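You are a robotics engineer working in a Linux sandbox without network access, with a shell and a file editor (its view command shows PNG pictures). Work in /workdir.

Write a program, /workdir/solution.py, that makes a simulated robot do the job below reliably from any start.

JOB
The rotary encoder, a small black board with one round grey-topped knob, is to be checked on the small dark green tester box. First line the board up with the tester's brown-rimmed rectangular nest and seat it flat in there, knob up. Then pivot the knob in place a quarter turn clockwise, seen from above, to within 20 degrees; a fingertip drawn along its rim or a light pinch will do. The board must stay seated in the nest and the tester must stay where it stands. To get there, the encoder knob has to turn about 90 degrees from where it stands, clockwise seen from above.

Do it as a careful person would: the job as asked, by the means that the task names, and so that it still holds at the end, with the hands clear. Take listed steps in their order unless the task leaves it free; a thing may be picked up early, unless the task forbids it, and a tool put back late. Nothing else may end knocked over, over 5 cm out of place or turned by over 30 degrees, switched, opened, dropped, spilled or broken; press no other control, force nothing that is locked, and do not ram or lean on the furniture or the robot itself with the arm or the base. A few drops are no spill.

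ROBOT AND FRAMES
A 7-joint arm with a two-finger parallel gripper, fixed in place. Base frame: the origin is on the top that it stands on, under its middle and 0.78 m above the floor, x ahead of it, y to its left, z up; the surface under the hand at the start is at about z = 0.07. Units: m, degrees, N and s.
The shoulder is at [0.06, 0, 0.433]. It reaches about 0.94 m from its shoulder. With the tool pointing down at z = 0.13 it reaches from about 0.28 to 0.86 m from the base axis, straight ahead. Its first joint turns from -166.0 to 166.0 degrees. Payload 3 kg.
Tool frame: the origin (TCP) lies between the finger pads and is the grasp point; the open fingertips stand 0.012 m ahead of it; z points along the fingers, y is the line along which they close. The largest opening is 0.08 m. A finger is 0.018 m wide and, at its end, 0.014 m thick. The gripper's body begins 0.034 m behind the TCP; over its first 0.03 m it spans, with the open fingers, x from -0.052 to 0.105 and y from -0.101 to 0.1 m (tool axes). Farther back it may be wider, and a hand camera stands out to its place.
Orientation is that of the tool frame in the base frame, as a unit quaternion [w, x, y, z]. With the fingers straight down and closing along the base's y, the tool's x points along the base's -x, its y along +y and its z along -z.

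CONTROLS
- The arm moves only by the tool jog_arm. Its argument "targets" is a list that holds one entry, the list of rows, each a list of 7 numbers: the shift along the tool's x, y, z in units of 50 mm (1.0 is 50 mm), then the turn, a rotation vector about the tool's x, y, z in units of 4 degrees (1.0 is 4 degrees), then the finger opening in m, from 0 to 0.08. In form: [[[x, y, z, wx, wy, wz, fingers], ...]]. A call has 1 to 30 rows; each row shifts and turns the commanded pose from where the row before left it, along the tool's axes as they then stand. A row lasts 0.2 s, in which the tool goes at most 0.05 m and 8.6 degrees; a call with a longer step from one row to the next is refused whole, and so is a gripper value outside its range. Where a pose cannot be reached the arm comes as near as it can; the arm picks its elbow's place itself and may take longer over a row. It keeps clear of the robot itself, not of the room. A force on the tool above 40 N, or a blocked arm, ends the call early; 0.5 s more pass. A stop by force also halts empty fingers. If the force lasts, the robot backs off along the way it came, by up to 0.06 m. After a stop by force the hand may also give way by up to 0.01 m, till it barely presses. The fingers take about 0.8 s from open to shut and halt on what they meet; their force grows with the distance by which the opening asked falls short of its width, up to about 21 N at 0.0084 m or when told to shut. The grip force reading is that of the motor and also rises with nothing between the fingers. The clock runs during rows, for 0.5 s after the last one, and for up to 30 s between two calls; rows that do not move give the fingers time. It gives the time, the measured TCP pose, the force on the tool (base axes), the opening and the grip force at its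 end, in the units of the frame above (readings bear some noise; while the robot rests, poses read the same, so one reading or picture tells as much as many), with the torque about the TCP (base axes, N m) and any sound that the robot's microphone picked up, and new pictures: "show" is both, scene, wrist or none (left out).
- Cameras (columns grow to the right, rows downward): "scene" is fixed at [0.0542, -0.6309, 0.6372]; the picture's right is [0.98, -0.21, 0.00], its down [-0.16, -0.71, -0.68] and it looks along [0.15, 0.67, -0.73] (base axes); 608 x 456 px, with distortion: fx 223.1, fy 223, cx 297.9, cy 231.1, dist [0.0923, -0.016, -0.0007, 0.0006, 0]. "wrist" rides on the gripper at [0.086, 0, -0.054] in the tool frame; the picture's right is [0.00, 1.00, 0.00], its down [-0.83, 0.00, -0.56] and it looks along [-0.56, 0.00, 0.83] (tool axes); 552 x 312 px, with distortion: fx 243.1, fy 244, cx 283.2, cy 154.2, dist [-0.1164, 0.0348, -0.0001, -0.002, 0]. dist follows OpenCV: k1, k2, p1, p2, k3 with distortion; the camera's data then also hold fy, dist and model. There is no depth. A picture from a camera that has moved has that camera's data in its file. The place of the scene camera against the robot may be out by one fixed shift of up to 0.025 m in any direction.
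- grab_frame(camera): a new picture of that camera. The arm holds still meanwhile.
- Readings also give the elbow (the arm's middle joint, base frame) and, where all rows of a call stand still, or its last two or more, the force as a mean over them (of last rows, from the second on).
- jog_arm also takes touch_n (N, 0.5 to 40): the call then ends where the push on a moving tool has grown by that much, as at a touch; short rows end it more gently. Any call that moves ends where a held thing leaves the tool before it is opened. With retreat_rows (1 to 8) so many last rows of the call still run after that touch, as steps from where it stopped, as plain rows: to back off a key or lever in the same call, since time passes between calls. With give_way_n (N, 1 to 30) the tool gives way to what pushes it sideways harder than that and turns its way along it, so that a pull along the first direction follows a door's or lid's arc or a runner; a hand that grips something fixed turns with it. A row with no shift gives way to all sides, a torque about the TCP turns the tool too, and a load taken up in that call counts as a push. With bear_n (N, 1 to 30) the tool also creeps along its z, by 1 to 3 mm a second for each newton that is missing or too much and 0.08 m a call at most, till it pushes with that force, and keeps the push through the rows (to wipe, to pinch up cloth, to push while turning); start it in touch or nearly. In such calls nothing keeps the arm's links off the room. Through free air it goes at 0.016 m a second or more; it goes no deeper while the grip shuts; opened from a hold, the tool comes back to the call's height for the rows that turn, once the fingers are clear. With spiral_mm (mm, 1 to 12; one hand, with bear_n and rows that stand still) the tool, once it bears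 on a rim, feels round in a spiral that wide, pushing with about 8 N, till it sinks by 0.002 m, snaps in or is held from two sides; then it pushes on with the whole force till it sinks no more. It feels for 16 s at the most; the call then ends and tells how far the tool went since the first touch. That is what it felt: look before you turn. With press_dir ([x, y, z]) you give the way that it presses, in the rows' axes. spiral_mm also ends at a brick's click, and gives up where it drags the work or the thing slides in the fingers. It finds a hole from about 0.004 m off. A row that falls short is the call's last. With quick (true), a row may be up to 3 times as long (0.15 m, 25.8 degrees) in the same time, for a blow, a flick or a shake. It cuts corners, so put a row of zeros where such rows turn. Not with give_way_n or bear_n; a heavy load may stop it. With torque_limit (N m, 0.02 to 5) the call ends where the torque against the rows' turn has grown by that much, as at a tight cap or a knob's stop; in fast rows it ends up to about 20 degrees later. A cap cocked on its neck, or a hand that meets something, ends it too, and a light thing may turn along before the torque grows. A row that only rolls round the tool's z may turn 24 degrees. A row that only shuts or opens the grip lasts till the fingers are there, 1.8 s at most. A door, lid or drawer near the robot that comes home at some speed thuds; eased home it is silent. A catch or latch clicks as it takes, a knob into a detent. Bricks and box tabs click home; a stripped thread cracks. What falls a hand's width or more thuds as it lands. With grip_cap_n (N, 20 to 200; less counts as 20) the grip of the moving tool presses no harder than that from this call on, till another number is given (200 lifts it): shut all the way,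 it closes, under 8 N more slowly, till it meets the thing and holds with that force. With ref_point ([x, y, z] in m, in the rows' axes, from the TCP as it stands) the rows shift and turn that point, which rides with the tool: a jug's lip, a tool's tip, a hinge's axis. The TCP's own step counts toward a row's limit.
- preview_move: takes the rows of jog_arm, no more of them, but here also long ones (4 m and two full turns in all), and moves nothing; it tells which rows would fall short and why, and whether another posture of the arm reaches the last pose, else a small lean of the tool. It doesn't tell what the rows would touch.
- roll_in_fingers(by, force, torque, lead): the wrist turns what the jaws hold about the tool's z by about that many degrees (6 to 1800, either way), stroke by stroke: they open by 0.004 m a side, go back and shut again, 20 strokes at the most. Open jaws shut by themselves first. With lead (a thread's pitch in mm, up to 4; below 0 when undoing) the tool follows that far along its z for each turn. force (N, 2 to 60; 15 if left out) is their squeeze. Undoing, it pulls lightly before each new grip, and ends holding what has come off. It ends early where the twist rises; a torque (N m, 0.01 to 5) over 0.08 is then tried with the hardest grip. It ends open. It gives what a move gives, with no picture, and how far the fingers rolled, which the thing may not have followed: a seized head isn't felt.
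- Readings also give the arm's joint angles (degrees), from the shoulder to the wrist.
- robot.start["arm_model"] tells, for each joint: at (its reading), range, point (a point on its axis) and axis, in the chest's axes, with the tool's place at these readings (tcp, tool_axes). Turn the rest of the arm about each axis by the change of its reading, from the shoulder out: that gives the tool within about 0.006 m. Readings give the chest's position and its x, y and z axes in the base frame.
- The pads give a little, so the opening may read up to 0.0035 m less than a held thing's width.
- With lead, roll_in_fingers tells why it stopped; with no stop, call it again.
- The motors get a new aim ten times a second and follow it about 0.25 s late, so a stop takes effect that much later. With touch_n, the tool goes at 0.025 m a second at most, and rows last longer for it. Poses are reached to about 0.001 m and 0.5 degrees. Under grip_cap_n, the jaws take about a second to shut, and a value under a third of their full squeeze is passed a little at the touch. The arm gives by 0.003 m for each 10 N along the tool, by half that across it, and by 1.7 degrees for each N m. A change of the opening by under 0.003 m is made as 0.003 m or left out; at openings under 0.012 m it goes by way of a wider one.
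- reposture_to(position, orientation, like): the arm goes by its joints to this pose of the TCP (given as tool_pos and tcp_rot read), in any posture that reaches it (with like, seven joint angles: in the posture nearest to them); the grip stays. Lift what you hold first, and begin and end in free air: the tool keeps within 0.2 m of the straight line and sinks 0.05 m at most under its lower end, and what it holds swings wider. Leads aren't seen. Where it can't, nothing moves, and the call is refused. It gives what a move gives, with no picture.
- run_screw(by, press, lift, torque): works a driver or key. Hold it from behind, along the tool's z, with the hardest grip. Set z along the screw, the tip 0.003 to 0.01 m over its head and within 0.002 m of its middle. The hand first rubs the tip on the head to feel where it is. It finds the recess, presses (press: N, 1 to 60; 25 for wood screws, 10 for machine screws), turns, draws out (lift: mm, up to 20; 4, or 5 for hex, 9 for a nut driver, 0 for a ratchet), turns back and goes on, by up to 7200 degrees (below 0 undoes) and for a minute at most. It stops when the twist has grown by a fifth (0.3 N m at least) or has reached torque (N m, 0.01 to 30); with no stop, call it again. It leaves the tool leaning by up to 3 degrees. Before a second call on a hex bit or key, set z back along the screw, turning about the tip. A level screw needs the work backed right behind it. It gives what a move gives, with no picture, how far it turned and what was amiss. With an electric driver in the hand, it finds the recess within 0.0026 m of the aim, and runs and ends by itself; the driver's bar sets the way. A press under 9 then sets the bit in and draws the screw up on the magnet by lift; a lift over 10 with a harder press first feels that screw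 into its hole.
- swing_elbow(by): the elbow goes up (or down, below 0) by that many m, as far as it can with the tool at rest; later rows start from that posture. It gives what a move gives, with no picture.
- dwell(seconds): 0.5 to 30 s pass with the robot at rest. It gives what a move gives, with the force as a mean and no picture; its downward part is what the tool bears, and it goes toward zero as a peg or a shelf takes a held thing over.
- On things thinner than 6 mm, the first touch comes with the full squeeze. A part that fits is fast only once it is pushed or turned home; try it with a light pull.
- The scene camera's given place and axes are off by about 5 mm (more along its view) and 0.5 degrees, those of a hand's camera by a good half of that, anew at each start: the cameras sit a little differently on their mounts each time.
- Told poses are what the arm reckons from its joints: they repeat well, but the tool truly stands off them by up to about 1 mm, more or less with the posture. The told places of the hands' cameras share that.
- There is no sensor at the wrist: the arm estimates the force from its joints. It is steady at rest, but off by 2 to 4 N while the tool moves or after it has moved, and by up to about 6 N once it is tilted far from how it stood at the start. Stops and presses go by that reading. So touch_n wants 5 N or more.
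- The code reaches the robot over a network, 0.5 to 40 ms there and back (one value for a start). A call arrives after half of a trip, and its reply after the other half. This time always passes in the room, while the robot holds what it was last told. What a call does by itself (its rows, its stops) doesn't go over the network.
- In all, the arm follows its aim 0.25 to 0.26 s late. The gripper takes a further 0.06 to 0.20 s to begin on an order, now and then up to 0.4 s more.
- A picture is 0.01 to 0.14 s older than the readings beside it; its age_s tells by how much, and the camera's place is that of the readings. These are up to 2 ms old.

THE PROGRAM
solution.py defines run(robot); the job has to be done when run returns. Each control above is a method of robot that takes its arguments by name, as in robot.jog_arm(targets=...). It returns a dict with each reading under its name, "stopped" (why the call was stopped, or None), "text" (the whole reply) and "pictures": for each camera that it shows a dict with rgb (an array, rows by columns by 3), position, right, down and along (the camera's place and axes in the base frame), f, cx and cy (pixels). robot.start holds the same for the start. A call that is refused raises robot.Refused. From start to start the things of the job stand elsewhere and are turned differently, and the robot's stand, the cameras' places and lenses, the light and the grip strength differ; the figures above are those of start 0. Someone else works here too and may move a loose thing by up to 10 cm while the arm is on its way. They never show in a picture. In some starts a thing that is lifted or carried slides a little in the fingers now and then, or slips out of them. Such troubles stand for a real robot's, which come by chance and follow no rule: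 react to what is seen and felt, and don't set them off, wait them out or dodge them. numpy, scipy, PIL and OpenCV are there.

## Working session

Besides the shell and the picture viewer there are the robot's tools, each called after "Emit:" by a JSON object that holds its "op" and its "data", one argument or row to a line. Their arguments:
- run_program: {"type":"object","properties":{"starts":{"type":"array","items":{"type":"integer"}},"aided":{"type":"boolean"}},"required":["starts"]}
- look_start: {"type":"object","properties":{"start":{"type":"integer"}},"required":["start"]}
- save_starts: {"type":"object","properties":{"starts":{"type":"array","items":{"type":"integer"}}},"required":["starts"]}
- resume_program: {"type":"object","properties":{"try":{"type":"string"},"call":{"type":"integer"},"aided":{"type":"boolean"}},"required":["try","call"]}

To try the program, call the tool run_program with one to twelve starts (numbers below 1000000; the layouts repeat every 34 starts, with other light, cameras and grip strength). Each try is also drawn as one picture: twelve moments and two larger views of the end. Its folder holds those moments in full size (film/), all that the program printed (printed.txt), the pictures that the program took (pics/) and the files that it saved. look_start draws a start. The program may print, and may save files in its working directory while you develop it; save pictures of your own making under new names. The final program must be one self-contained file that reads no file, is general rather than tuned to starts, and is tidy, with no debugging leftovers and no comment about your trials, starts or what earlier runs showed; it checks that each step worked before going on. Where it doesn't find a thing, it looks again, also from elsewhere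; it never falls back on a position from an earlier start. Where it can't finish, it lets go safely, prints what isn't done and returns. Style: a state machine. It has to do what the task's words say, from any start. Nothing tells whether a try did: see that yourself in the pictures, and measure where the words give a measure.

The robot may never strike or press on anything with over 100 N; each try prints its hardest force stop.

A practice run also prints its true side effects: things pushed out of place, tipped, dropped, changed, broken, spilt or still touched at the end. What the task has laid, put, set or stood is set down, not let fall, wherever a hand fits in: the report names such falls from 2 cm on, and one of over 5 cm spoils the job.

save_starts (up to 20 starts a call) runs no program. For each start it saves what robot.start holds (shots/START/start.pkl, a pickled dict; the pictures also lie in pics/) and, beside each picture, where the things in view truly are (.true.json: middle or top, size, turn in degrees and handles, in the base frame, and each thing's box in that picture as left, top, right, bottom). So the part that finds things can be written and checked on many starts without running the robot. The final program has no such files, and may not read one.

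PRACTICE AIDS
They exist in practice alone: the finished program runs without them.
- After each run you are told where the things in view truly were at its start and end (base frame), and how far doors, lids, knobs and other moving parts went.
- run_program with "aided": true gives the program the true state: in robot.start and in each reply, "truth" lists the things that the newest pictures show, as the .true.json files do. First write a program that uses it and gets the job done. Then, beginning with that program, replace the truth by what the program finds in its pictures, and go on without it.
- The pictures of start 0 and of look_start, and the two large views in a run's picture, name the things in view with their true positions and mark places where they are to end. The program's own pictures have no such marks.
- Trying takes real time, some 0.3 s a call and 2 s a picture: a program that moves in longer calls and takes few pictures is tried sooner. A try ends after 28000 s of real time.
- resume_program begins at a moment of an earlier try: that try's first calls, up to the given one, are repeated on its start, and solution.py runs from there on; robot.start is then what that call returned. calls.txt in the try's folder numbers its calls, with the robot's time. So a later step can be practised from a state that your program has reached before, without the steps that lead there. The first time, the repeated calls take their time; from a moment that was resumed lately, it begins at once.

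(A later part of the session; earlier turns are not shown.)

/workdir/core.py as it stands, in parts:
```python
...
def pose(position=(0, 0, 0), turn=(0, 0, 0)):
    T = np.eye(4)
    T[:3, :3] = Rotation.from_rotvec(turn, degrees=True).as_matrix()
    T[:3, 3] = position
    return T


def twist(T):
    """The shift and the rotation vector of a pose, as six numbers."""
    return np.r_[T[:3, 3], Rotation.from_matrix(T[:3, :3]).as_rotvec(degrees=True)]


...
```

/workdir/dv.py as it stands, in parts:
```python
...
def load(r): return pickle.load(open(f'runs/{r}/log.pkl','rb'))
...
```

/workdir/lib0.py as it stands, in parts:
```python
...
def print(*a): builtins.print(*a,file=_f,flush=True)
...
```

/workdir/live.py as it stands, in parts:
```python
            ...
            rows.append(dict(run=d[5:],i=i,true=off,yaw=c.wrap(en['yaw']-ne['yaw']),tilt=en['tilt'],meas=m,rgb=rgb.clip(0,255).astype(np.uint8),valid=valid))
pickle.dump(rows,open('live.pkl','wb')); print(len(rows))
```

```bash
cd /workdir && sed -n 1,400p src/a_vision.py
```

```text
"""Seat a rotary encoder in its tester and turn the knob a quarter turn clockwise.

Things are found by drawing small 3-D models of them into the camera pictures
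and moving the models until they agree. Lengths are in mm and angles in
degrees; a pose is a 4 x 4 matrix in the base frame unless said otherwise.
"""
import collections
import contextlib
import copy
import itertools
import math

import cv2
import numpy as np
from numpy.linalg import inv, norm
from scipy.optimize import least_squares
from scipy.spatial.transform import Rotation

# The encoder's frame: on the knob's axis where the board stands, y toward the pins.
KNOB_TOP = 30.3
KNOB_WIDTH = 14.0
BOARD_MIDDLE = (0.0, 3.2, 0.0)
ENCODER_MIDDLE = (0.0, 1.0, 12.0)
FEET = (0.0, 0.0, 0.0)

# The tester's frame: the middle of the nest's floor, x toward the switch.
NEST_HEIGHT = 20.0
NEST_PLAY = np.array([1.0, 1.3])
TESTER_MIDDLE = (22.0, 0.0, 0.0)

# The case, the nest and the switch as blocks: the middle, the half sizes and the height.
TESTER_BLOCKS = (((22.0, 0.0), (39.2, 28.3), 0.0), ((0.0, 0.0), (13.6, 21.1), 5.8), ((48.5, -10.0), (8.5, 14.0), 10.0))

BENCH_HEIGHT = 70.0
BENCH_COLOUR = np.array([170, 130, 80], np.float32)


# ---------------------------------------------------------------- geometry

def pose(position=(0, 0, 0), turn=(0, 0, 0)):
    T = np.eye(4)
    T[:3, :3] = Rotation.from_rotvec(turn, degrees=True).as_matrix()
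    T[:3, 3] = position
    return T


def twist(T):
    """The shift and the rotation vector of a pose, as six numbers."""
    return np.r_[T[:3, 3], Rotation.from_matrix(T[:3, :3]).as_rotvec(degrees=True)]


def apply(T, points):
    return np.asarray(points, float) @ T[:3, :3].T + T[:3, 3]


def wrap(angle):
    return (angle + 180) % 360 - 180


def bearing(vector):
    return math.degrees(math.atan2(vector[1], vector[0]))


def heading(T):
    """How far a pose is turned about the vertical, its lean apart."""
    return math.degrees(math.atan2(T[1, 0] - T[0, 1], T[0, 0] + T[1, 1]))


def tilt(T):
    return math.degrees(math.acos(np.clip(T[2, 2], -1, 1)))


def level(position, yaw):
    return pose(position, (0, 0, yaw))


def agree(a, b, shift, turn):
    change = twist(inv(a) @ b)
    return norm(change[:3]) < shift and norm(change[3:]) < turn


# ------------------------------------------------------------------ models

def circle(x, y, radius, corners=24):
    angles = np.arange(corners) * 2 * math.pi / corners
    return np.c_[x + radius * np.cos(angles), y + radius * np.sin(angles)]


def box(x0, x1, y0, y1):
    return np.array([[x1, y0], [x1, y1], [x0, y1], [x0, y0]], float)


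def rounded_box(x0, x1, y0, y1, radius):
    arc = circle(0, 0, radius, 8)
    centres = box(x0 + radius, x1 - radius, y0 + radius, y1 - radius)
    return np.array([centre + arc[(2 * i + k - 2) % 8]
                     for i, centre in enumerate(centres) for k in range(3)])


class Model:
    """Flat convex faces, each in a paint. Paints that begin with ~ only hide things.

    `stand` is the height of the model's frame over the bench.
    """

    def __init__(self, stand, palette):
        self.stand, self.palette = stand, palette
        self.faces, self.paints = [], []

    def flat(self, outline, z, paint):
        self.faces.append(np.c_[outline, np.full(len(outline), z)])
        self.paints.append((paint, 0))

    def wall(self, low, z0, high, z1, paint, shades=4):
        for i in range(len(low)):
            j = (i + 1) % len(low)
            self.faces.append(np.array([[*low[i], z0], [*low[j], z0], [*high[j], z1], [*high[i], z1]]))
            self.paints.append((paint, 1 + round(bearing(low[j] - low[i]) / 360 * shades + 0.01) % shades))

    def prism(self, outline, z0, z1, side, top=None, shades=4):
        self.wall(outline, z0, outline, z1, side, shades)
        self.flat(outline, z1, top or side)
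        self.flat(outline[::-1], z0, top or side)

    def finish(self):
        names = sorted(set(self.paints))
        self.vague = np.array([paint.startswith('~') for paint, _ in names])
        self.colours = np.array([self.palette[paint] for paint, _ in names], np.float32)
        self.labels = [names.index(paint) for paint in self.paints]
        self.ends = np.cumsum([0] + [len(face) for face in self.faces])
        self.points = np.vstack(self.faces)
        normals = np.array([np.cross(face, np.roll(face, -1, 0)).sum(0) for face in self.faces])
        self.normals = normals / norm(normals, axis=1, keepdims=True)
        return self


def tester_model():
    m = Model(NEST_HEIGHT, {
        'rim': (161, 115, 56), 'rim wall': (85, 51, 10), 'nest wall': (49, 26, 4), 'floor': (9, 16, 3),
        'panel': (12, 21, 6), 'bevel': (65, 72, 46), 'case': (42, 45, 16), 'contact': (230, 184, 81),
        '~display': (30, 75, 30), '~text': (70, 75, 55), '~switch': (45, 38, 36), '~screw': (110, 95, 60)})
    case = rounded_box(-17.3, 61.0, -28.3, 28.3, 3.0)
    top = rounded_box(-16.1, 59.8, -27.1, 27.1, 1.8)
    inner, outer = box(-10.57, 10.57, -18.1, 18.1), box(-13.54, 13.54, -21.08, 21.08)
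    m.wall(case, -16.5, case, -0.95, 'case')
    m.wall(case, -0.95, top, -0.25, 'bevel')
    m.flat(top, -0.25, 'bevel')
    m.flat(box(-15.4, 58.1, -25.6, 25.6), -0.05, 'panel')
    m.flat(inner, 0, 'floor')
    m.wall(outer, -0.1, outer, 5.78, 'rim wall')
    m.wall(inner[::-1], 0, inner[::-1], 5.78, 'nest wall')
    m.wall(outer, 5.78, inner, 5.78, 'rim')
    for i in range(-2, 3):
        m.flat(circle(2.54 * i - 2.15, 10.1, 0.95, 8), 0.2, 'contact')
        if abs(i) == 2:
            for x in (-18.3, 61.0):
                m.prism(box(x, x + 1, 7.5 * i - 2.5, 7.5 * i + 2.5), -12, -7, '~screw', shades=1)
    m.flat(box(16, 56, 11, 24), 0, '~display')
    m.flat(box(16, 53, 4, 11), 0, '~text')
    m.flat(box(16, 38.5, -15.5, -5.5), 0, '~text')
    m.prism(box(40, 57, -24, 4), 0, 3, '~switch', shades=1)
    m.prism(box(43, 55, -21, 1), 3, 7, '~switch', shades=1)
    return m.finish()


def encoder_model():
    m = Model(0.0, {
        'board': (8, 8, 10), 'edge': (80, 58, 14), 'under': (20, 20, 24), 'line': (113, 100, 73),
        'print': (52, 50, 44), 'ring': (160, 150, 129), 'hole': (37, 23, 8), 'base': (19, 64, 31),
        'can': (68, 48, 14), 'lid': (125, 104, 72), 'bush': (69, 59, 41), 'knob': (23, 11, 2),
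        'chamfer': (172, 148, 110), 'cap': (110, 100, 80), 'header': (18, 13, 4),
        'pin': (225, 212, 188), 'leg': (197, 177, 126)})
    board = box(-9.6, 9.56, -13.7, 15.74)
    m.wall(board, 1.74, board, 3.38, 'edge')
    m.flat(board, 3.38, 'board')
    m.flat(board[::-1], 1.74, 'under')
    m.flat(box(-9.6, -8.6, -13.7, 15.74), 3.43, 'line')
    m.flat(box(-7.8, 3.8, 8.3, 11.3), 3.43, 'print')
    for y in (-6.48, 8.37):
        m.flat(circle(7.22, y, 2.43, 12), 3.43, 'ring')
        m.flat(circle(7.22, y, 0.85, 8), 3.48, 'hole')
    m.prism(box(-6.32, 6.32, -6, 6), 3.38, 6.43, 'base')
    m.prism(box(-6, 6, -5.85, 5.85), 6.43, 8.9, 'can', 'lid')
    m.wall(circle(0, 0, 4, 12), 8.9, circle(0, 0, 4, 12), 14.4, 'bush', 1)
    foot, shoulder, cap = circle(0, 0, 6.87), circle(0, 0, 7.26), circle(0, 0, 6.72)
    m.flat(foot[::-1], 14.4, 'knob')
    m.wall(foot, 14.4, shoulder, 29.25, 'knob', 1)
    m.wall(shoulder, 29.25, cap, KNOB_TOP, 'chamfer', 6)
    m.flat(cap, KNOB_TOP, 'cap')
    m.prism(box(-8.4, 4.3, 12.5, 15.2), 3.38, 5.8, 'header', shades=1)
    for i in range(-2, 3):
        x = 2.54 * i - 2.05
        m.prism(box(x - 0.38, x + 0.38, 13.5, 20.2), 6.05, 6.8, 'pin', shades=1)
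    for x in (-2.46, 0, 2.46):
        m.prism(box(x - 0.8, x + 0.8, -8.8, -6), 3.38, 4.9, 'leg', shades=1)
    return m.finish()


def finger_blocks(opening):
    """The corners of convex blocks that enclose the fingers, in the tool's frame."""
    blocks = []
    for sections in (((10.5, -0.7, 15), (-8.5, -0.7, 17)), ((-7, 6, 17), (-27, 18, 38)),
                     ((-24, 16, 38), (-50, 10, 38))):
        for side in (1, -1):
            blocks.append([(x, side * (opening / 2 + y), z)
                           for z, *span in sections for y in span for x in (-9, 9)])
    return np.array(blocks)


def hand_points(opening):
    """Points all over the ends of the closing fingers, on their backs and on the gripper's body."""
    tips = [(x, side * y, 12) for x in np.linspace(-9, 9, 5) for y in np.linspace(7, opening / 2 + 14, 8)
            for side in (1, -1)]
    backs = [(x, side * (opening / 2 + 38), -24) for x in (-9, 9) for side in (1, -1)]
    body = [(x, y, -34) for x in np.linspace(-52, 105, 8) for y in np.linspace(-101, 101, 11)]
    return np.array(tips + backs + body)


def solid(outline, *heights):
    return np.array([[*corner, z] for z in heights for corner in outline])


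TESTER, ENCODER = tester_model(), encoder_model()
TESTER_HULL = solid(box(-21, 64, -32, 32), -NEST_HEIGHT, 6)
ENCODER_SOLIDS = (solid(box(-9.6, 9.6, -13.7, 15.7), 1.7, 3.4), solid(box(-7.5, 3.4, 12.5, 20.2), 5.8, 6.8),
                  solid(box(-6.3, 6.3, -6, 6), 3.4, 8.9), solid(circle(0, 0, 4, 6), 8.9, 14.4),
                  solid(circle(0, 0, 7.2, 12), 14.4, KNOB_TOP))


def landed(T, height):
    """The encoder's pose moved straight up or down till it touches a level."""
    return pose((0, 0, height - apply(T, np.vstack(ENCODER_SOLIDS + (FEET,)))[:, 2].min())) @ T


def rights_itself(T):
    """Whether the encoder, let go at this lean, comes down on its feet; on their side the pins prop it up."""
    x, y, z = T[2, :3]
    return abs(x) < 0.73 * z and -1.4 * z < y < 0.85 * z


# ---------------------------------------------------------------- pictures

def blur(image, sigma):
    return cv2.GaussianBlur(image, (0, 0), sigma, borderType=cv2.BORDER_REPLICATE)


def grow(mask, radius):
    kernel = cv2.getStructuringElement(cv2.MORPH_ELLIPSE, (2 * radius + 1, 2 * radius + 1))
    return cv2.dilate(mask.astype(np.uint8), kernel) > 0


def fill_in(rgb, known, sigma):
    """Smooth colours that carry on from the known pixels into the others."""
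    known = known.astype(np.float32)[..., None]
    total, weight = np.float32(128e-6), np.float32(1e-6)
    for scale, share in ((1, 1.0), (3, 0.02)):
        total = total + share * blur(rgb * known, sigma * scale)
        weight = weight + share * blur(known, sigma * scale)[..., None]
    return total / weight


class Picture:
    """A picture with its camera, and the part of it that is not hidden."""

    def __init__(self, data, correction=np.eye(4), blocks=()):
        self.rgb = np.ascontiguousarray(data['rgb'][..., :3], np.float32)
        self.focal = np.array([data['f'], data.get('fy', data['f'])])
        self.centre = np.array([data['cx'], data['cy']])
        self.distortion = np.array(data.get('dist', np.zeros(5)), float)
        axes = Rotation.from_matrix(np.c_[data['right'], data['down'], data['along']])
        self.told = pose(np.array(data['position']) * 1000, axes.as_rotvec(degrees=True))
        self.T = self.told @ correction
        self.visible = np.pad(np.ones(np.array(self.rgb.shape[:2]) - 4, np.uint8), 2)
        for block in blocks:
            self.hide(block)

    def hide(self, corners):
        cv2.fillConvexPoly(self.visible, cv2.convexHull(np.rint(self.pixels(corners)).astype(np.int32)), 0)

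    def pixels(self, points):
        q = apply(inv(self.T), points)
        flat = q[..., :2] / np.maximum(q[..., 2:], 1e-6)
        flat /= np.maximum(norm(flat, axis=-1, keepdims=True) / 2.2, 1)
        x, y = flat[..., 0], flat[..., 1]
        r = x * x + y * y
        k1, k2, p1, p2, k3 = self.distortion
        gain = 1 + r * (k1 + r * (k2 + r * k3))
        bent = [x * gain + 2 * p1 * x * y + p2 * (r + 2 * x * x),
                y * gain + p1 * (r + 2 * y * y) + 2 * p2 * x * y]
        return (np.stack(bent, -1) * self.focal + self.centre).astype(np.float32)

    def sample(self, points):
        """The colours at a grid of points, and which of them can be seen."""
        uv = self.pixels(points)
        return (cv2.remap(self.rgb, uv, None, cv2.INTER_CUBIC, borderMode=cv2.BORDER_REPLICATE),
                cv2.remap(self.visible, uv, None, cv2.INTER_NEAREST) > 0)

    def shows(self, points):
        return self.sample(points[None])[1].mean()


class Patch:
    """The part of a picture round some points, as a pinhole camera aimed at them sees it."""

    SUB = 4

    def __init__(self, picture, points, margin):
        eye = picture.T[:3, 3]
        along = (points.min(0) + points.max(0)) / 2 - eye
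        self.distance = norm(along)
        along /= self.distance
        down = np.cross(along, picture.T[:3, 0])
        down /= norm(down)
        self.T = np.eye(4)
        self.T[:3] = np.c_[np.cross(down, along), down, along, eye]
        self.f = picture.focal[0]
        self.scale = self.f / self.distance
        q = apply(inv(self.T), points)
        uv = q[:, :2] / q[:, 2:] * self.f
        border = margin * self.scale + 5
        self.low = np.floor(uv.min(0) - border)
        self.w, self.h = (np.ceil(uv.max(0) + border) - self.low + 1).astype(int)
        x, y = np.meshgrid(*self.rays(1))
        self.rgb, self.valid = picture.sample(apply(self.T, np.stack([x, y, np.ones_like(x)], -1)))

    def pixels(self, points):
        q = apply(inv(self.T), points)
        return q[..., :2] / np.maximum(q[..., 2:], 10.0) * self.f - self.low

    def rays(self, sub):
        return [(((np.arange(n * sub) + 0.5) / sub - 0.5 + low) / self.f).astype(np.float32)
                for n, low in zip((self.w, self.h), self.low)]

    def draw(self, bodies, sub=SUB):
        """Each subpixel's paint (0 for none) and inverse depth."""
        xs, ys = self.rays(sub)
        label = np.zeros((len(ys), len(xs)), np.uint8)
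        near = np.zeros(label.shape, np.float32)
        first = 1
        for model, T in bodies:
            T = inv(self.T) @ T
            q, starts = apply(T, model.points), model.ends[:-1]
            uv = (q[:, :2] / np.maximum(q[:, 2:], 10.0) * self.f - self.low + 0.5) * sub - 0.5
            normals = model.normals @ T[:3, :3].T
            offsets = (normals * q[starts]).sum(1)
            lows = np.maximum(np.minimum.reduceat(uv, starts), 0).astype(int)
            highs = np.minimum(np.maximum.reduceat(uv, starts) + 2, label.shape[::-1]).astype(int)
            for i in np.flatnonzero((offsets < -1.0) & (highs > lows).all(1)):
                (x0, y0), (x1, y1) = lows[i], highs[i]
                mask = np.zeros((y1 - y0, x1 - x0), np.uint8)
                corners = np.rint((uv[starts[i]:model.ends[i + 1]] - lows[i]) * 16).astype(np.int32)
                cv2.fillConvexPoly(mask, corners, 1, cv2.LINE_8, 4)
                a, b, c = (normals[i] / offsets[i]).astype(np.float32)
                plane = a * xs[x0:x1] + (b * ys[y0:y1, None] + c)
                front = mask.view(bool) & (plane > near[y0:y1, x0:x1])
                np.copyto(near[y0:y1, x0:x1], plane, where=front)
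                label[y0:y1, x0:x1][front] = first + model.labels[i]
            first += len(model.colours)
        return label, near

    def shrink(self, image):
        return cv2.resize(image.astype(np.float32), (self.w, self.h), interpolation=cv2.INTER_AREA)

    def slid(self, T, pixels):
        """The pose moved on the level so that its image shifts by so many pixels."""
        q = apply(inv(self.T), T[:3, 3])
        ray = self.T[:3, :3] @ np.r_[q[:2] / q[2] + np.array(pixels) / self.f, 1]
        moved = T.copy()
        moved[:3, 3] = self.T[:3, 3] + ray * (T[2, 3] - self.T[2, 3]) / ray[2]
        return moved


# ------------------------------------------------------- fitting the models

def correlation(a, b):
    if len(a) < 20:
        return 0.0
    a, b = (np.sqrt(np.maximum(colours, 0) + 5) for colours in (a, b))
    a, b = a - a.mean(0), b - b.mean(0)
    return float((a * b).sum() / (norm(a) * norm(b) + 1e-6))


class Comparison:
    """Posed models against a patch, each paint in the colour that suits the picture best."""

    COLOUR_HOLD, OUTLIER, PIXEL_ERROR = 1.0, 15.0, 60.0

    def __init__(self, patch, bodies, sigma):
        self.patch, self.sigma = patch, sigma
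        self.label, self.near = patch.draw(bodies)
        usual = np.vstack([model.colours for model, _ in bodies])
        self.vague = np.concatenate([[False]] + [model.vague for model, _ in bodies])
        self.owner = np.repeat(np.arange(-1, len(bodies)), [1] + [len(m.colours) for m, _ in bodies])
        cover = self.coverage()
        clear = patch.valid & ~grow(cover[..., 0] < 0.99, round(1 + 1.3 * sigma))
        self.ground = fill_in(patch.rgb, clear, 1 + sigma)
        self.cover = cover = blur(cover, sigma)
        unsure = cover[..., self.vague].sum(-1)
        painted = 1 - cover[..., 0] - unsure > 0.3
        self.used = used = patch.valid & grow(painted, round(1 + 2 * sigma)) & (unsure < 0.1)
```

```bash
cd /workdir && sed -n 400,720p src/a_vision.py
```

```text
        self.used = used = patch.valid & grow(painted, round(1 + 2 * sigma)) & (unsure < 0.1)
        self.basis = basis = cover[used][:, 1:]
        target = patch.rgb[used] - cover[used][:, :1] * self.ground[used]
        self.usual = usual * np.clip((target.sum(0) + 1) / ((basis @ usual).sum(0) + 1), 0.4, 2.5)
        self.weight = np.ones(len(basis), np.float32)
        for _ in range(3):
            colours = self.mix(target - basis @ self.usual) + self.usual
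            self.residual = target - basis @ colours
            self.weight = 1 / (1 + (self.residual ** 2).mean(1) / self.OUTLIER ** 2)
        self.colours = np.vstack([np.zeros((1, 3), np.float32), colours])

    def coverage(self):
        """The share of each pixel that each paint covers."""
        h, w, sub, count = self.patch.h, self.patch.w, Patch.SUB, len(self.vague)
        cell = (np.arange(h * sub) // sub * w)[:, None] + np.arange(w * sub) // sub
        cover = np.bincount((cell * count + self.label).ravel(), minlength=h * w * count)
        return cover.reshape(h, w, count).astype(np.float32) / sub ** 2

    def mix(self, values):
        """The change of the paints' colours that explains most of these pixel values."""
        weighted = self.basis.T * self.weight
        normal = weighted @ self.basis + self.COLOUR_HOLD * np.eye(len(weighted), dtype=np.float32)
        return np.linalg.solve(normal, weighted @ values)

    def slopes(self, frames):
        """How the drawn pixels change as the first bodies move along and about these frames."""
        patch, sub = self.patch, Patch.SUB
        xs, ys = patch.rays(sub)
        h, w = self.label.shape
        out = np.zeros((patch.h * patch.w, len(frames), 6, 3), np.float32)
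        for axis, (dy, dx) in enumerate(((0, 1), (1, 0))):
            y, x = np.nonzero(self.label[:h - dy, :w - dx] != self.label[dy:, dx:])
            a, b = self.label[y, x], self.label[y + dy, x + dx]
            cell = y // sub * patch.w + x // sub
            ground = self.ground.reshape(-1, 3)[cell]
            step = (np.where(a[:, None] == 0, ground, self.colours[a])
                    - np.where(b[:, None] == 0, ground, self.colours[b]))
            owner = self.owner[np.where(self.near[y, x] > self.near[y + dy, x + dx], a, b)]
            near = np.maximum(self.near[y, x], self.near[y + dy, x + dx])
            ray = np.c_[xs[x], ys[y], np.ones(len(x))]
            pull = np.zeros((len(x), 3))
            pull[:, axis], pull[:, 2] = 1, -ray[:, axis]
            pull *= (patch.f * near / sub)[:, None]
            for k, frame in enumerate(frames):
                own = (owner == k) & ~self.vague[a] & ~self.vague[b]
                F = inv(frame) @ patch.T
                along = pull[own] @ F[:3, :3].T
                lever = apply(F, ray[own] / near[own, None])
                motion = np.c_[along, np.radians(np.cross(lever, along))]
                np.add.at(out[:, k], cell[own], (motion[:, :, None] * step[own, None]).astype(np.float32))
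        return blur(out.reshape(patch.h, patch.w, -1), self.sigma)[self.used]

    def equations(self, frames):
        """The normal equations for the bodies' motion, with the colours left free."""
        slopes = self.slopes(frames)
        slopes = slopes - self.basis @ self.mix(slopes)
        count = 6 * len(frames)
        J = slopes.reshape(-1, count, 3).transpose(0, 2, 1).reshape(-1, count).astype(float)
        weighted = J.T * np.repeat(self.weight, 3) / self.PIXEL_ERROR ** 2
        return weighted @ J, weighted @ self.residual.ravel()

    def likeness(self, index):
        """How well one body in its usual colours matches the picture, with its outline and inside it: 1 at best."""
        share = self.cover[..., self.owner == index].sum(-1)
        drawn = self.basis @ self.usual + self.cover[self.used][:, :1] * self.ground[self.used]
        return [correlation(drawn[own[self.used]], self.patch.rgb[own & self.used])
                for own in (grow(share > 0.3, 1), share > 0.9)]


class Body:
    """A model that is believed at a pose, give or take `spread` along and about a frame's axes."""

    def __init__(self, model, T, spread, frame=None):
        self.model, self.belief = model, T
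        self.frame = T if frame is None else frame
        self.spread = np.array(spread, float)
        self.shift = np.eye(4)
        self.likeness = self.detail = 0.0

    @property
    def T(self):
        return self.frame @ self.shift @ inv(self.frame) @ self.belief


def fit(picture, bodies, others=(), sigmas=(3.0, 1.6, 0.8)):
    """Move the bodies till they agree with the picture, from coarse to fine."""
    points = np.vstack([apply(body.T, body.model.points) for body in bodies])
    if picture.shows(points) < 0.2:
        return
    patch = Patch(picture, points, 3 + 2 * sigmas[0])
    stiffness = np.concatenate([body.spread ** -2 for body in bodies])
    for sigma in sigmas:
        for _ in range(8):
            drawn = [(body.model, body.T) for body in bodies] + list(others)
            seen = Comparison(patch, drawn, sigma)
            if not seen.used.any():
                return
            H, g = seen.equations([body.frame @ body.shift for body in bodies])
            strain = np.concatenate([twist(body.shift) for body in bodies])
            steps = np.linalg.solve(H + np.diag(stiffness), g - stiffness * strain).reshape(-1, 6)
            for body, step in zip(bodies, steps):
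                body.shift = body.shift @ pose(step[:3], step[3:])
            if (np.abs(steps) < sigma * np.repeat([0.04, 0.12], 3)).all():
                break
    for index, body in enumerate(bodies):
        body.likeness, body.detail = seen.likeness(index)


# ---------------------------------------------------------- finding things

def tint(rgb, wood=BENCH_COLOUR):
    """How far colours are from the bench's, their brightness apart."""
    return norm(rgb / (rgb.sum(-1, keepdims=True) + 1) - wood / wood.sum(), axis=-1)


def level_grid(centre, reach, step, height):
    x, y = np.meshgrid(*(np.arange(c - reach, c + reach, step) for c in centre[:2]))
    return np.stack([x, y, np.full_like(x, height)], -1)


def wooden(rgb):
    """Which colours are like the bench's in good light."""
    alike, light = tint(rgb) < 0.08, rgb.mean(-1)
    return alike & (light > 0.45 * np.percentile(light[alike], 85)) if alike.any() else alike


def dark_spots(picture, centre, reach, height, radius, count):
    """Places on the level where a dark thing of about that radius lies on the bare bench."""
    places = level_grid(centre, reach, radius / 4, height)
    rgb, valid = picture.sample(places)
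    rgb = np.where(valid[..., None], rgb, fill_in(rgb, valid, 3))
    soft = blur(rgb, 1.2)
    shifts = np.rint(circle(0, 0, 9, 12)).astype(int)
    light, colour = (np.sort([np.roll(image, shift, (0, 1)) for shift in shifts], 0)
                     for image in (soft.mean(-1), tint(soft)))
    contrast = (light[3] - blur(rgb.mean(-1), 2.2)) / (light[3] + 30)
    score = contrast * (light[2] / (light[9] + 1)) ** 2 / (1 + (colour[5] / 0.09) ** 4)
    score *= valid & (np.abs(norm(places[..., :2], axis=-1) - 550) < 350)
    peaks = np.argwhere((score == cv2.dilate(score, np.ones((9, 9)))) & (score > 0.02))
    peaks = sorted(map(tuple, peaks), key=lambda peak: -score[peak])
    return [places[peak] for peak in peaks[:count]]


def match(picture, model, poses, play):
    """Slide each pose by up to `play` over the bench; returns (misfit, pose), best first.

    The misfit is 0 for a perfect likeness and 1 for the bare bench.
    """
    patch = Patch(picture, np.vstack([apply(T, model.points) for T in poses]), play + 4)
    slide, rim = math.ceil(play * patch.scale), max(2, round(4 * patch.scale))
    light = patch.rgb.mean(-1)
    ground = np.median(patch.rgb[light >= np.percentile(light, 35)], 0)
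    image = blur((np.minimum(patch.rgb / (ground + 1), 1.4) - 1) * patch.valid[..., None], 0.6)
    colours = np.minimum(np.vstack([BENCH_COLOUR, model.colours]) / BENCH_COLOUR, 1.4) - 1
    found = []
    for T in poses:
        label, _ = patch.draw([(model, T)], 2)
        inner = np.s_[slide:-slide, slide:-slide]
        template = blur(patch.shrink(colours[label]), 0.9)[inner]
        mask = grow(patch.shrink(label > 0) > 0.3, rim)[inner].astype(np.float32)
        error = cv2.matchTemplate(image, template, cv2.TM_SQDIFF, mask=mask) / (template ** 2).sum()
        least, _, place, _ = cv2.minMaxLoc(error)
        found.append((least + 4 * max(tint(ground) - 0.08, 0), patch.slid(T, np.array(place) - slide)))
    return sorted(found, key=lambda entry: entry[0])


def sightings(picture, model, centre, reach, bench, count=8):
    """Where a thing may stand on the bench, most likely first."""
    extent = model.points.max(0) - model.points.min(0)
    centred = pose([*-(model.points.min(0) + extent / 2)[:2], model.stand])
    radius = 0.5 * math.sqrt(extent[0] * extent[1])
    found = []
    for spot in dark_spots(picture, centre, reach, bench + 12, radius, count):
        poses = [level([*spot[:2], bench], yaw) @ centred for yaw in range(0, 360, 15)]
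        found.append(match(picture, model, poses, 0.4 * radius + 6))
    return sorted(found, key=lambda entries: entries[0][0])


def close_in(picture, model, T, spread):
    """Fit a model from a rough pose, which is first slid to where it matches best."""
    T = match(picture, model, [T], 0.25 * np.ptp(model.points[:, 0]))[0][1]
    body = Body(model, T, spread, level(T[:3, 3], 0))
    coarse = np.clip(1.6 * picture.focal[0] / norm(T[:3, 3] - picture.T[:3, 3]), 0.8, 3)
    fit(picture, [body], sigmas=np.geomspace(coarse, 0.8, 3))
    return body


def on_bare_bench(picture, model, T):
    """Whether a thing is in view at this pose, with the bench's wood round most of it."""
    points, wood = apply(T, model.points), picture.rgb[wooden(picture.rgb)]
    if picture.shows(points) < 0.6 or not len(wood):
        return False
    middle, radius = (points.min(0) + points.max(0)) / 2, norm(np.ptp(model.points[:, :2], axis=0)) / 2
    rings = [solid(circle(*middle[:2], radius + gap, 48), T[2, 3] - model.stand) for gap in (15, 30, 45)]
    rgb, valid = picture.sample(np.array(rings))
    return (tint(rgb[valid], np.median(wood, 0)) < 0.055).sum() > 0.5 * valid.sum()


class Room:
    """How far places on the bench are from the nearest one that no picture has shown to be bare wood."""

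    STEP = 5.0

    def __init__(self, picture):
        self.places = level_grid((0, 0), 900, self.STEP, BENCH_HEIGHT)
        self.bare = np.zeros(self.places.shape[:2], bool)
        self.add(picture)

    def add(self, picture):
        rgb, valid = picture.sample(self.places)
        self.bare |= wooden(rgb * valid[..., None])
        self.distances = self.STEP * cv2.distanceTransform(cv2.medianBlur(np.uint8(self.bare), 5), cv2.DIST_L2, 5)

    def at(self, points):
        cells = np.rint((points - self.places[0, 0]) / self.STEP).astype(int).clip(0, len(self.places) - 1)
        return self.distances[cells[..., 1], cells[..., 0]]

    def spot(self, near):
        """A place within easy reach where the hand, turned sideways, has bare bench under all of it."""
        places = self.places[1::2, 1::2].reshape(-1, 3)
        reach = norm(places[:, :2], axis=1)
        outward = places * (1, 1, 0) / reach[:, None]
        across = np.cross(outward, (0, 0, 1))
        room = np.min([self.at(places + x * across + y * outward)
                       for x in np.linspace(-61, 107, 7) for y in np.linspace(-101, 101, 8)], 0)
        under_wrist = self.at(places - 140 * across)
        merit = np.minimum(room, 45) + np.minimum(self.at(places), 60) + 0.3 * np.minimum(under_wrist, 60)
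        cost = 0.5 * np.maximum(np.abs(reach - 560) - 110, 0) + 0.05 * norm((places - near)[:, :2], axis=1)
        return places[(merit - cost).argmax()]


def earlier(patch, reference, height):
    """The patch as an older picture from about the same place shows it, and where it does."""
    x, y = np.meshgrid(*patch.rays(1))
    rays = np.stack([x, y, np.ones_like(x)], -1) @ patch.T[:3, :3].T
    return reference.sample(patch.T[:3, 3] + rays * (height - patch.T[2, 3]) / rays[..., 2:])


def novelty(patch, older, known=True):
    """For each pixel, from -1 to 1, whether a thing is there that the older colours lack."""
    now, before = (np.sqrt(np.maximum(blur(rgb, 0.7), 0) + 8) for rgb in (patch.rgb, older))
    now *= np.median(before / now, (0, 1))
    shade = np.clip((now * before).sum(-1) / (before ** 2).sum(-1), 0.8, 1.02)[..., None]
    edges = norm(cv2.morphologyEx(before, cv2.MORPH_GRADIENT, np.ones((3, 3))), axis=-1)
    evidence = np.clip((norm(now - shade * before, axis=-1) - 0.6 - 0.15 * edges) / (0.5 + 0.3 * edges), -1, 1)
    ground = np.median(now, (0, 1))
    bare = (norm(now - ground, axis=-1) < 0.2 * norm(ground)) & (evidence > 0)
    red, green, blue = np.moveaxis(now / before, -1, 0)
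    shadow = (tint(older) < 0.12) & (np.abs(red - 0.72) < 0.2) & (np.maximum(green, blue) < 1.03 * red)
    evidence = np.where(shadow, np.minimum(evidence, -0.3), evidence)
    return (evidence * (known & patch.valid & ~bare)).astype(np.float32)


def islands(patch):
    """For each pixel, from -1 to 1, whether it shows a thing that has bare bench all round it."""
    evidence = novelty(patch, np.full_like(patch.rgb, np.median(patch.rgb[tint(patch.rgb) < 0.15], 0)))
    _, labels = cv2.connectedComponents(np.pad(evidence > 0, 1, constant_values=True).astype(np.uint8))
    return evidence * (labels != labels[0, 0])[1:-1, 1:-1]


def covered(views, T):
    """The evidence inside the outline of the encoder at a pose, in square mm a view."""
    ends = np.cumsum([len(part) for part in ENCODER_SOLIDS])
    corners, total = apply(T, np.vstack(ENCODER_SOLIDS)), 0.0
    for patch, evidence in views:
        mask = np.zeros(evidence.shape, np.uint8)
        for part in np.split(np.rint(patch.pixels(corners) * 16).astype(np.int32), ends[:-1]):
            cv2.fillConvexPoly(mask, cv2.convexHull(part), 1, cv2.LINE_8, 4)
        total += evidence[mask.view(bool)].sum() / patch.scale ** 2
    return total / len(views)


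def fallen_pose(views, centre, bench):
    """The encoder's pose, however it lies, whose outline covers most of what is new in the views.

    With it come the evidence that it covers and all the evidence that there is.
    """
    spans = np.arange(-90, 91, 3.0), np.arange(-90, 91, 3.0), np.arange(-14, 27, 3.0)
    places = centre + np.stack(np.meshgrid(*spans), -1).reshape(len(spans[0]), -1, 3)
    votes = sum(cv2.remap(blur(evidence, 6 * patch.scale), patch.pixels(places).astype(np.float32), None,
                          cv2.INTER_LINEAR, borderValue=-1) for patch, evidence in views)
    place = places.reshape(-1, 3)[votes.argmax()]
    chance, centred = np.random.default_rng(0), inv(pose(ENCODER_MIDDLE))

    def rated(T):
        sunk = landed(T @ centred, bench)[2, 3] - (T @ centred)[2, 3]
        return covered(views, T @ centred) - 20 * max(sunk - 1, 0), T

    tries = [rated(pose(place, turn)) for turn in Rotation.random(1200, chance).as_rotvec(degrees=True)]
    for count, rounds, step in ((80, 50, 2.5), (30, 100, 1.3), (10, 150, 0.6), (3, 200, 0.3)):
        tries = sorted(tries, key=lambda entry: -entry[0])[:count]
        for _ in range(rounds):
            nudges = chance.normal(0, step, (count, 6)) * (chance.random((count, 6)) < 0.6)
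            tries = [max(entry, rated(entry[1] @ pose(nudge[:3], 4 * nudge[3:])), key=lambda entry: entry[0])
                     for entry, nudge in zip(tries, nudges)]
    score, T = max(tries, key=lambda entry: entry[0])
    return T @ centred, score, np.mean([evidence.clip(0).sum() / patch.scale ** 2 for patch, evidence in views])


# -------------------------------------------------------- reading the knob

def pointer_profile(picture, encoder):
    """How clearly a thin bright mark stands out at each degree round the knob's cap."""
    rings = np.array([circle(0, 0, radius, 360) for radius in (4.3, 4.7, 5.1, 5.5)])
    rgb, valid = picture.sample(apply(encoder, np.dstack([rings, np.full(rings.shape[:2], KNOB_TOP)])))
    light = rgb.mean(-1)
    ridge = light - np.maximum(np.roll(light, 16, 1), np.roll(light, -16, 1))
    return (ridge * valid).mean(0)


def read_pointer(picture, encoder):
    """The bearing of the knob's mark on the board, or None where glare hides it."""
    profile = pointer_profile(picture, encoder)
    peak = int(profile.argmax())
    rival = np.roll(profile, -peak)[25:-25].max()
    return float(peak) if profile[peak] > 8 + 2.5 * max(rival, 0) else None
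```

```bash
cd /workdir && cat > lo.py <<'EOF'
import glob,pickle,numpy as np,importlib.util,sys,math
sp=importlib.util.spec_from_file_location('c','core.py'); c=importlib.util.module_from_spec(sp); sp.loader.exec_module(c)
inv=np.linalg.inv
np.set_printoptions(suppress=True,precision=1,linewidth=200)
def off(e):
    t={x['name']:x for x in e['reply'].get('truth') or []}
    if 'rotary encoder' not in t or 'encoder nest' not in t: return None
    en,ne=t['rotary encoder'],t['encoder nest']; a=math.radians(ne['yaw'])
    dd=(np.array(en['centre'])-ne['top'])*1000
    return np.array([dd[0]*math.cos(a)+dd[1]*math.sin(a),-dd[0]*math.sin(a)+dd[1]*math.cos(a),dd[2]])
for d in sorted(sum([glob.glob(p) for p in sys.argv[1:]],[])):
    try: L=pickle.load(open(d+'/log.pkl','rb'))
    except Exception: continue
    out=[]
    for i,e in enumerate(L[:-1]):
        if e['call']=='grab_frame' and e['kw']['camera']=='wrist' and (e['state'] in('lower','inspect','turn') or (e['state']=='line_up' and L[i+1]['state']=='lower')):
            n=L[i+1]; o=off(e)
            if o is None or n['nest'] is None: continue
            m=c.twist(inv(n['nest'])@n['encoder']@c.pose(c.BOARD_MIDDLE))
            b=(inv(n['nest'])@e['tool']@n['held'])[2,3] if n['held'] is not None else 0
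            if e['state'] in ('lower','line_up'): out.append(f"{e['state'][:2]} z{o[2]:.1f}/m{m[2]:.1f}/b{b:.1f}")
            else: out.append(f"{e['state'][:2]} y{o[1]:.1f}/{m[1]:.1f}"+(f" z{o[2]:.1f}" if e['state']=='inspect' and 'z' in out[-1] and '/b' in out[-1] else ''))
    print(d[5:],' | '.join(out))
EOF
OMP_NUM_THREADS=1 python lo.py 'runs/02[0125]_start*' 'runs/01[6789]_start*'
```

```text
016_start10 
016_start4 li z15.0/m7.1/b7.1 | lo z8.0/m0.5/b0.6 | in y0.0/-0.4 z7.0 | tu y0.0/0.5 | in y0.0/0.8
016_start7 li z14.0/m7.6/b7.5 | lo z8.0/m0.6/b1.0 | in y1.4/0.2 z7.0 | in y1.4/0.9 | tu y1.4/1.1 | in y1.4/1.8
016_start8 
017_start10 li z14.0/m7.1/b7.4 | lo z8.0/m0.6/b0.7 | in y-0.7/0.1 z7.0 | tu y-0.7/0.0 | in y0.0/-0.0
017_start11 li z14.0/m6.9/b6.8 | lo z9.0/m1.6/b1.5 | in y0.7/1.2 z7.0 | tu y0.7/1.2 | in y1.4/1.4
017_start13 li z14.0/m6.6/b6.8 | lo z8.0/m0.9/b1.0 | in y0.0/-0.2 z7.0 | in y0.0/0.6 | tu y0.0/0.6 | in y0.0/0.3
017_start15 li z14.0/m7.5/b7.5 | lo z8.0/m1.1/b1.0 | in y0.7/1.7 z7.0 | tu y0.7/1.8 | in y0.7/1.0
017_start16 li z15.0/m7.7/b8.0 | lo z8.0/m0.4/b0.5 | in y-0.7/0.8 z7.0 | tu y-0.7/1.0 | in y0.7/0.9
017_start8 li z15.0/m7.7/b7.8 | lo z8.0/m0.8/b0.8 | in y0.0/-0.5 z7.0 | in y0.0/0.7 | tu y0.0/0.6 | in y0.7/0.7
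018_start51 li z14.0/m6.9/b7.0 | lo z8.0/m0.6/b0.9 | in y1.4/1.8 z7.0 | tu y1.4/2.2 | in y1.4/1.4
018_start52 li z14.0/m6.8/b6.6 | lo z8.0/m0.9/b1.0 | in y0.7/1.0 z7.0 | tu y0.7/1.4 | in y1.4/2.0 | tu y1.4/1.7 | in y-0.7/0.5
018_start53 lo z8.0/m1.2/b0.8 | in y0.7/1.0 z7.0 | tu y0.7/1.3 | in y1.4/1.6
018_start54 li z14.0/m7.1/b7.4 | lo z8.0/m0.9/b1.4 | in y0.7/1.5 z7.0 | tu y0.7/1.6 | in y-0.7/-0.2
018_start55 li z14.0/m7.1/b7.6 | lo z8.0/m0.6/b1.2 | in y0.7/1.2 z7.0 | tu y0.7/1.0 | in y1.4/1.0
018_start56 li z14.0/m6.9/b7.1 | lo z8.0/m0.5/b0.5 | in y1.4/0.5 z7.0 | in y1.4/1.2 | tu y1.4/1.2 | in y0.7/1.4
018_start57 
018_start58 li z15.0/m7.4/b7.7 | lo z8.0/m0.3/b0.7 | in y0.0/-0.0 z7.0 | tu y0.0/1.0 | in y0.0/1.0
018_start59 li z14.0/m7.1/b6.9 | lo z8.0/m0.7/b0.8 | in y0.0/1.1 z7.0 | tu y0.0/1.2 | in y0.7/1.2
018_start60 li z15.0/m7.5/b7.5 | lo z7.0/m0.4/b0.5 | in y0.7/1.4 z7.0 | tu y0.7/1.2 | in y1.4/0.9
018_start61 li z14.0/m6.9/b7.1 | lo z8.0/m0.7/b0.7 | in y-0.7/0.5 z7.0 | tu y-0.7/0.5 | in y0.0/0.5
018_start62 li z15.0/m7.7/b8.0 | lo z8.0/m0.6/b0.8 | in y0.7/1.4 z7.0 | tu y0.7/1.5 | in y0.7/0.8
019_start57 li z14.0/m6.9/b6.6 | lo z8.0/m0.2/b0.1 | in y0.0/0.4 z7.0 | tu y0.0/0.3 | in y0.7/0.5
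019_start63 li z14.0/m6.7/b7.2 | lo z8.0/m0.5/b1.1 | in y0.0/0.7 z7.0 | tu y0.0/0.7 | in y0.7/0.9
019_start64 li z14.0/m6.9/b6.8 | lo z8.0/m0.5/b1.0 | in y1.4/0.7 z7.0 | tu y1.4/1.5 | in y1.4/1.3
019_start65 li z14.0/m6.7/b6.5 | lo z8.0/m0.7/b0.7 | in y1.4/1.1 z7.0 | tu y1.4/1.1 | in y1.4/0.9
019_start66 li z16.0/m7.5/b7.0 | lo z10.0/m1.0/b0.6 | in y1.4/0.9 z7.0 | in y1.4/1.8 | tu y1.4/1.8 | in y0.7/1.2
019_start67 li z15.0/m7.3/b7.0 | lo z8.0/m0.6/b0.8 | in y0.7/1.3 z7.0 | tu y0.7/1.5 | in y1.4/1.9
019_start68 li z13.0/m6.5/b6.3 | lo z8.0/m1.2/b1.5 | in y0.0/1.1 z7.0 | tu y0.0/1.1 | in y1.4/1.6
019_start69 li z14.0/m7.2/b6.8 | lo z8.0/m0.8/b0.8 | in y1.4/1.8 z7.0 | tu y1.4/2.0 | in y0.0/-0.2
019_start70 li z14.0/m7.1/b6.9 | lo z8.0/m0.3/b-0.0 | in y0.7/1.1 z7.0 | tu y0.7/1.2 | in y0.0/0.8
019_start71 li z15.0/m7.1/b6.8 | lo z8.0/m0.3/b0.5 | in y1.0/1.3 z7.0 | tu y1.0/1.5 | in y1.0/1.3
019_start77 li z14.0/m7.4/b7.3 | lo z8.0/m0.5/b0.6 | in y0.7/0.1 z7.0 | tu y0.7/0.6 | in y0.7/0.5
019_start80 li z15.0/m7.1/b7.1 | lo z8.0/m1.1/b0.9 | in y0.0/0.4 z7.0 | tu y0.0/0.5 | in y0.0/0.5
020_start20 li z15.0/m7.3/b7.7 | lo z8.0/m0.6/b0.6 | in y0.9/0.5 z7.0 | tu y0.9/0.9 | in y0.0/0.6
020_start27 li z15.0/m7.1/b7.2 | lo z8.0/m0.7/b1.1 | in y0.7/1.7 z7.0 | tu y0.7/1.8 | in y0.0/0.5
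020_start3 li z14.0/m7.3/b7.6 | lo z8.0/m0.3/b0.7 | in y0.0/0.4 z7.0 | tu y0.0/0.2 | in y0.0/0.6
020_start9 li z14.0/m6.8/b6.5 | lo z8.0/m0.6/b0.4 | in y2.1/1.3 z7.0 | in y2.1/2.2 | tu y2.1/2.2 | in y0.0/0.2
021_start1 li z14.0/m6.5/b6.6 | lo z8.0/m0.6/b0.9 | in y0.7/1.2 z7.0 | tu y0.7/1.2 | in y0.7/0.8
021_start20 li z14.0/m7.1/b7.2 | lo z8.0/m0.7/b0.8 | in y0.0/-0.2 z7.0 | tu y0.0/0.9 | in y2.1/1.9
021_start22 li z14.0/m7.2/b6.7 | lo z8.0/m0.6/b0.3 | in y0.7/1.0 z7.0 | tu y0.7/1.2 | in y2.1/1.6
021_start27 li z15.0/m7.6/b7.6 | lo z8.0/m0.2/b0.0 | in y0.7/0.7 z7.0 | in y0.7/1.1 | tu y0.7/1.1 | in y2.1/2.0 | tu y2.1/2.1 | in y0.7/1.1
021_start33 li z14.0/m6.8/b7.0 | lo z8.0/m1.5/b1.8 | in y0.0/0.9 z7.0 | tu y0.0/1.1 | in y0.7/0.4
021_start4 lo z8.0/m0.2/b0.1 | in y-0.0/0.8 z7.0 | tu y-0.0/1.1 | in y0.7/0.7
022_start22 li z14.0/m7.2/b7.4 | lo z8.0/m0.7/b0.7 | in y0.0/-0.6 z7.0 | tu y0.0/0.3 | in y0.0/0.0
022_start33 li z14.0/m7.0/b6.8 | lo z8.0/m0.8/b0.5 | in y0.0/0.6 z7.0 | tu y0.0/0.8 | in y0.0/0.3
025_start33 li z14.0/m6.8/b7.4 | lo z8.0/m0.8/b0.8 | in y0.0/1.1 z7.0 | tu y0.0/1.0 | in y0.0/0.4
```

```bash
cd /workdir && cat > dv.py <<'EOF'
import pickle,numpy as np,cv2,sys
R=pickle.load(open('live.pkl','rb'))
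last={}
for r in R: last[r['run']]=r
ims=[]
for k,r in last.items():
    if k[:3]<'017': continue
    im=cv2.resize(r['rgb'][::-1,:,::-1],None,fx=2,fy=2,interpolation=cv2.INTER_CUBIC)
    im=np.vstack([np.zeros((14,im.shape[1],3),np.uint8),im]); cv2.putText(im,k.replace('_start',':'),(2,11),0,0.4,(0,255,255),1); ims.append(im)
n=6
rows=[np.hstack(ims[i:i+n]+[np.zeros_like(ims[0])]*(n-len(ims[i:i+n]))) for i in range(0,len(ims),n)]
cv2.imwrite('dv.png',np.vstack(rows))
EOF
python dv.py
```

```text
(no output)
```

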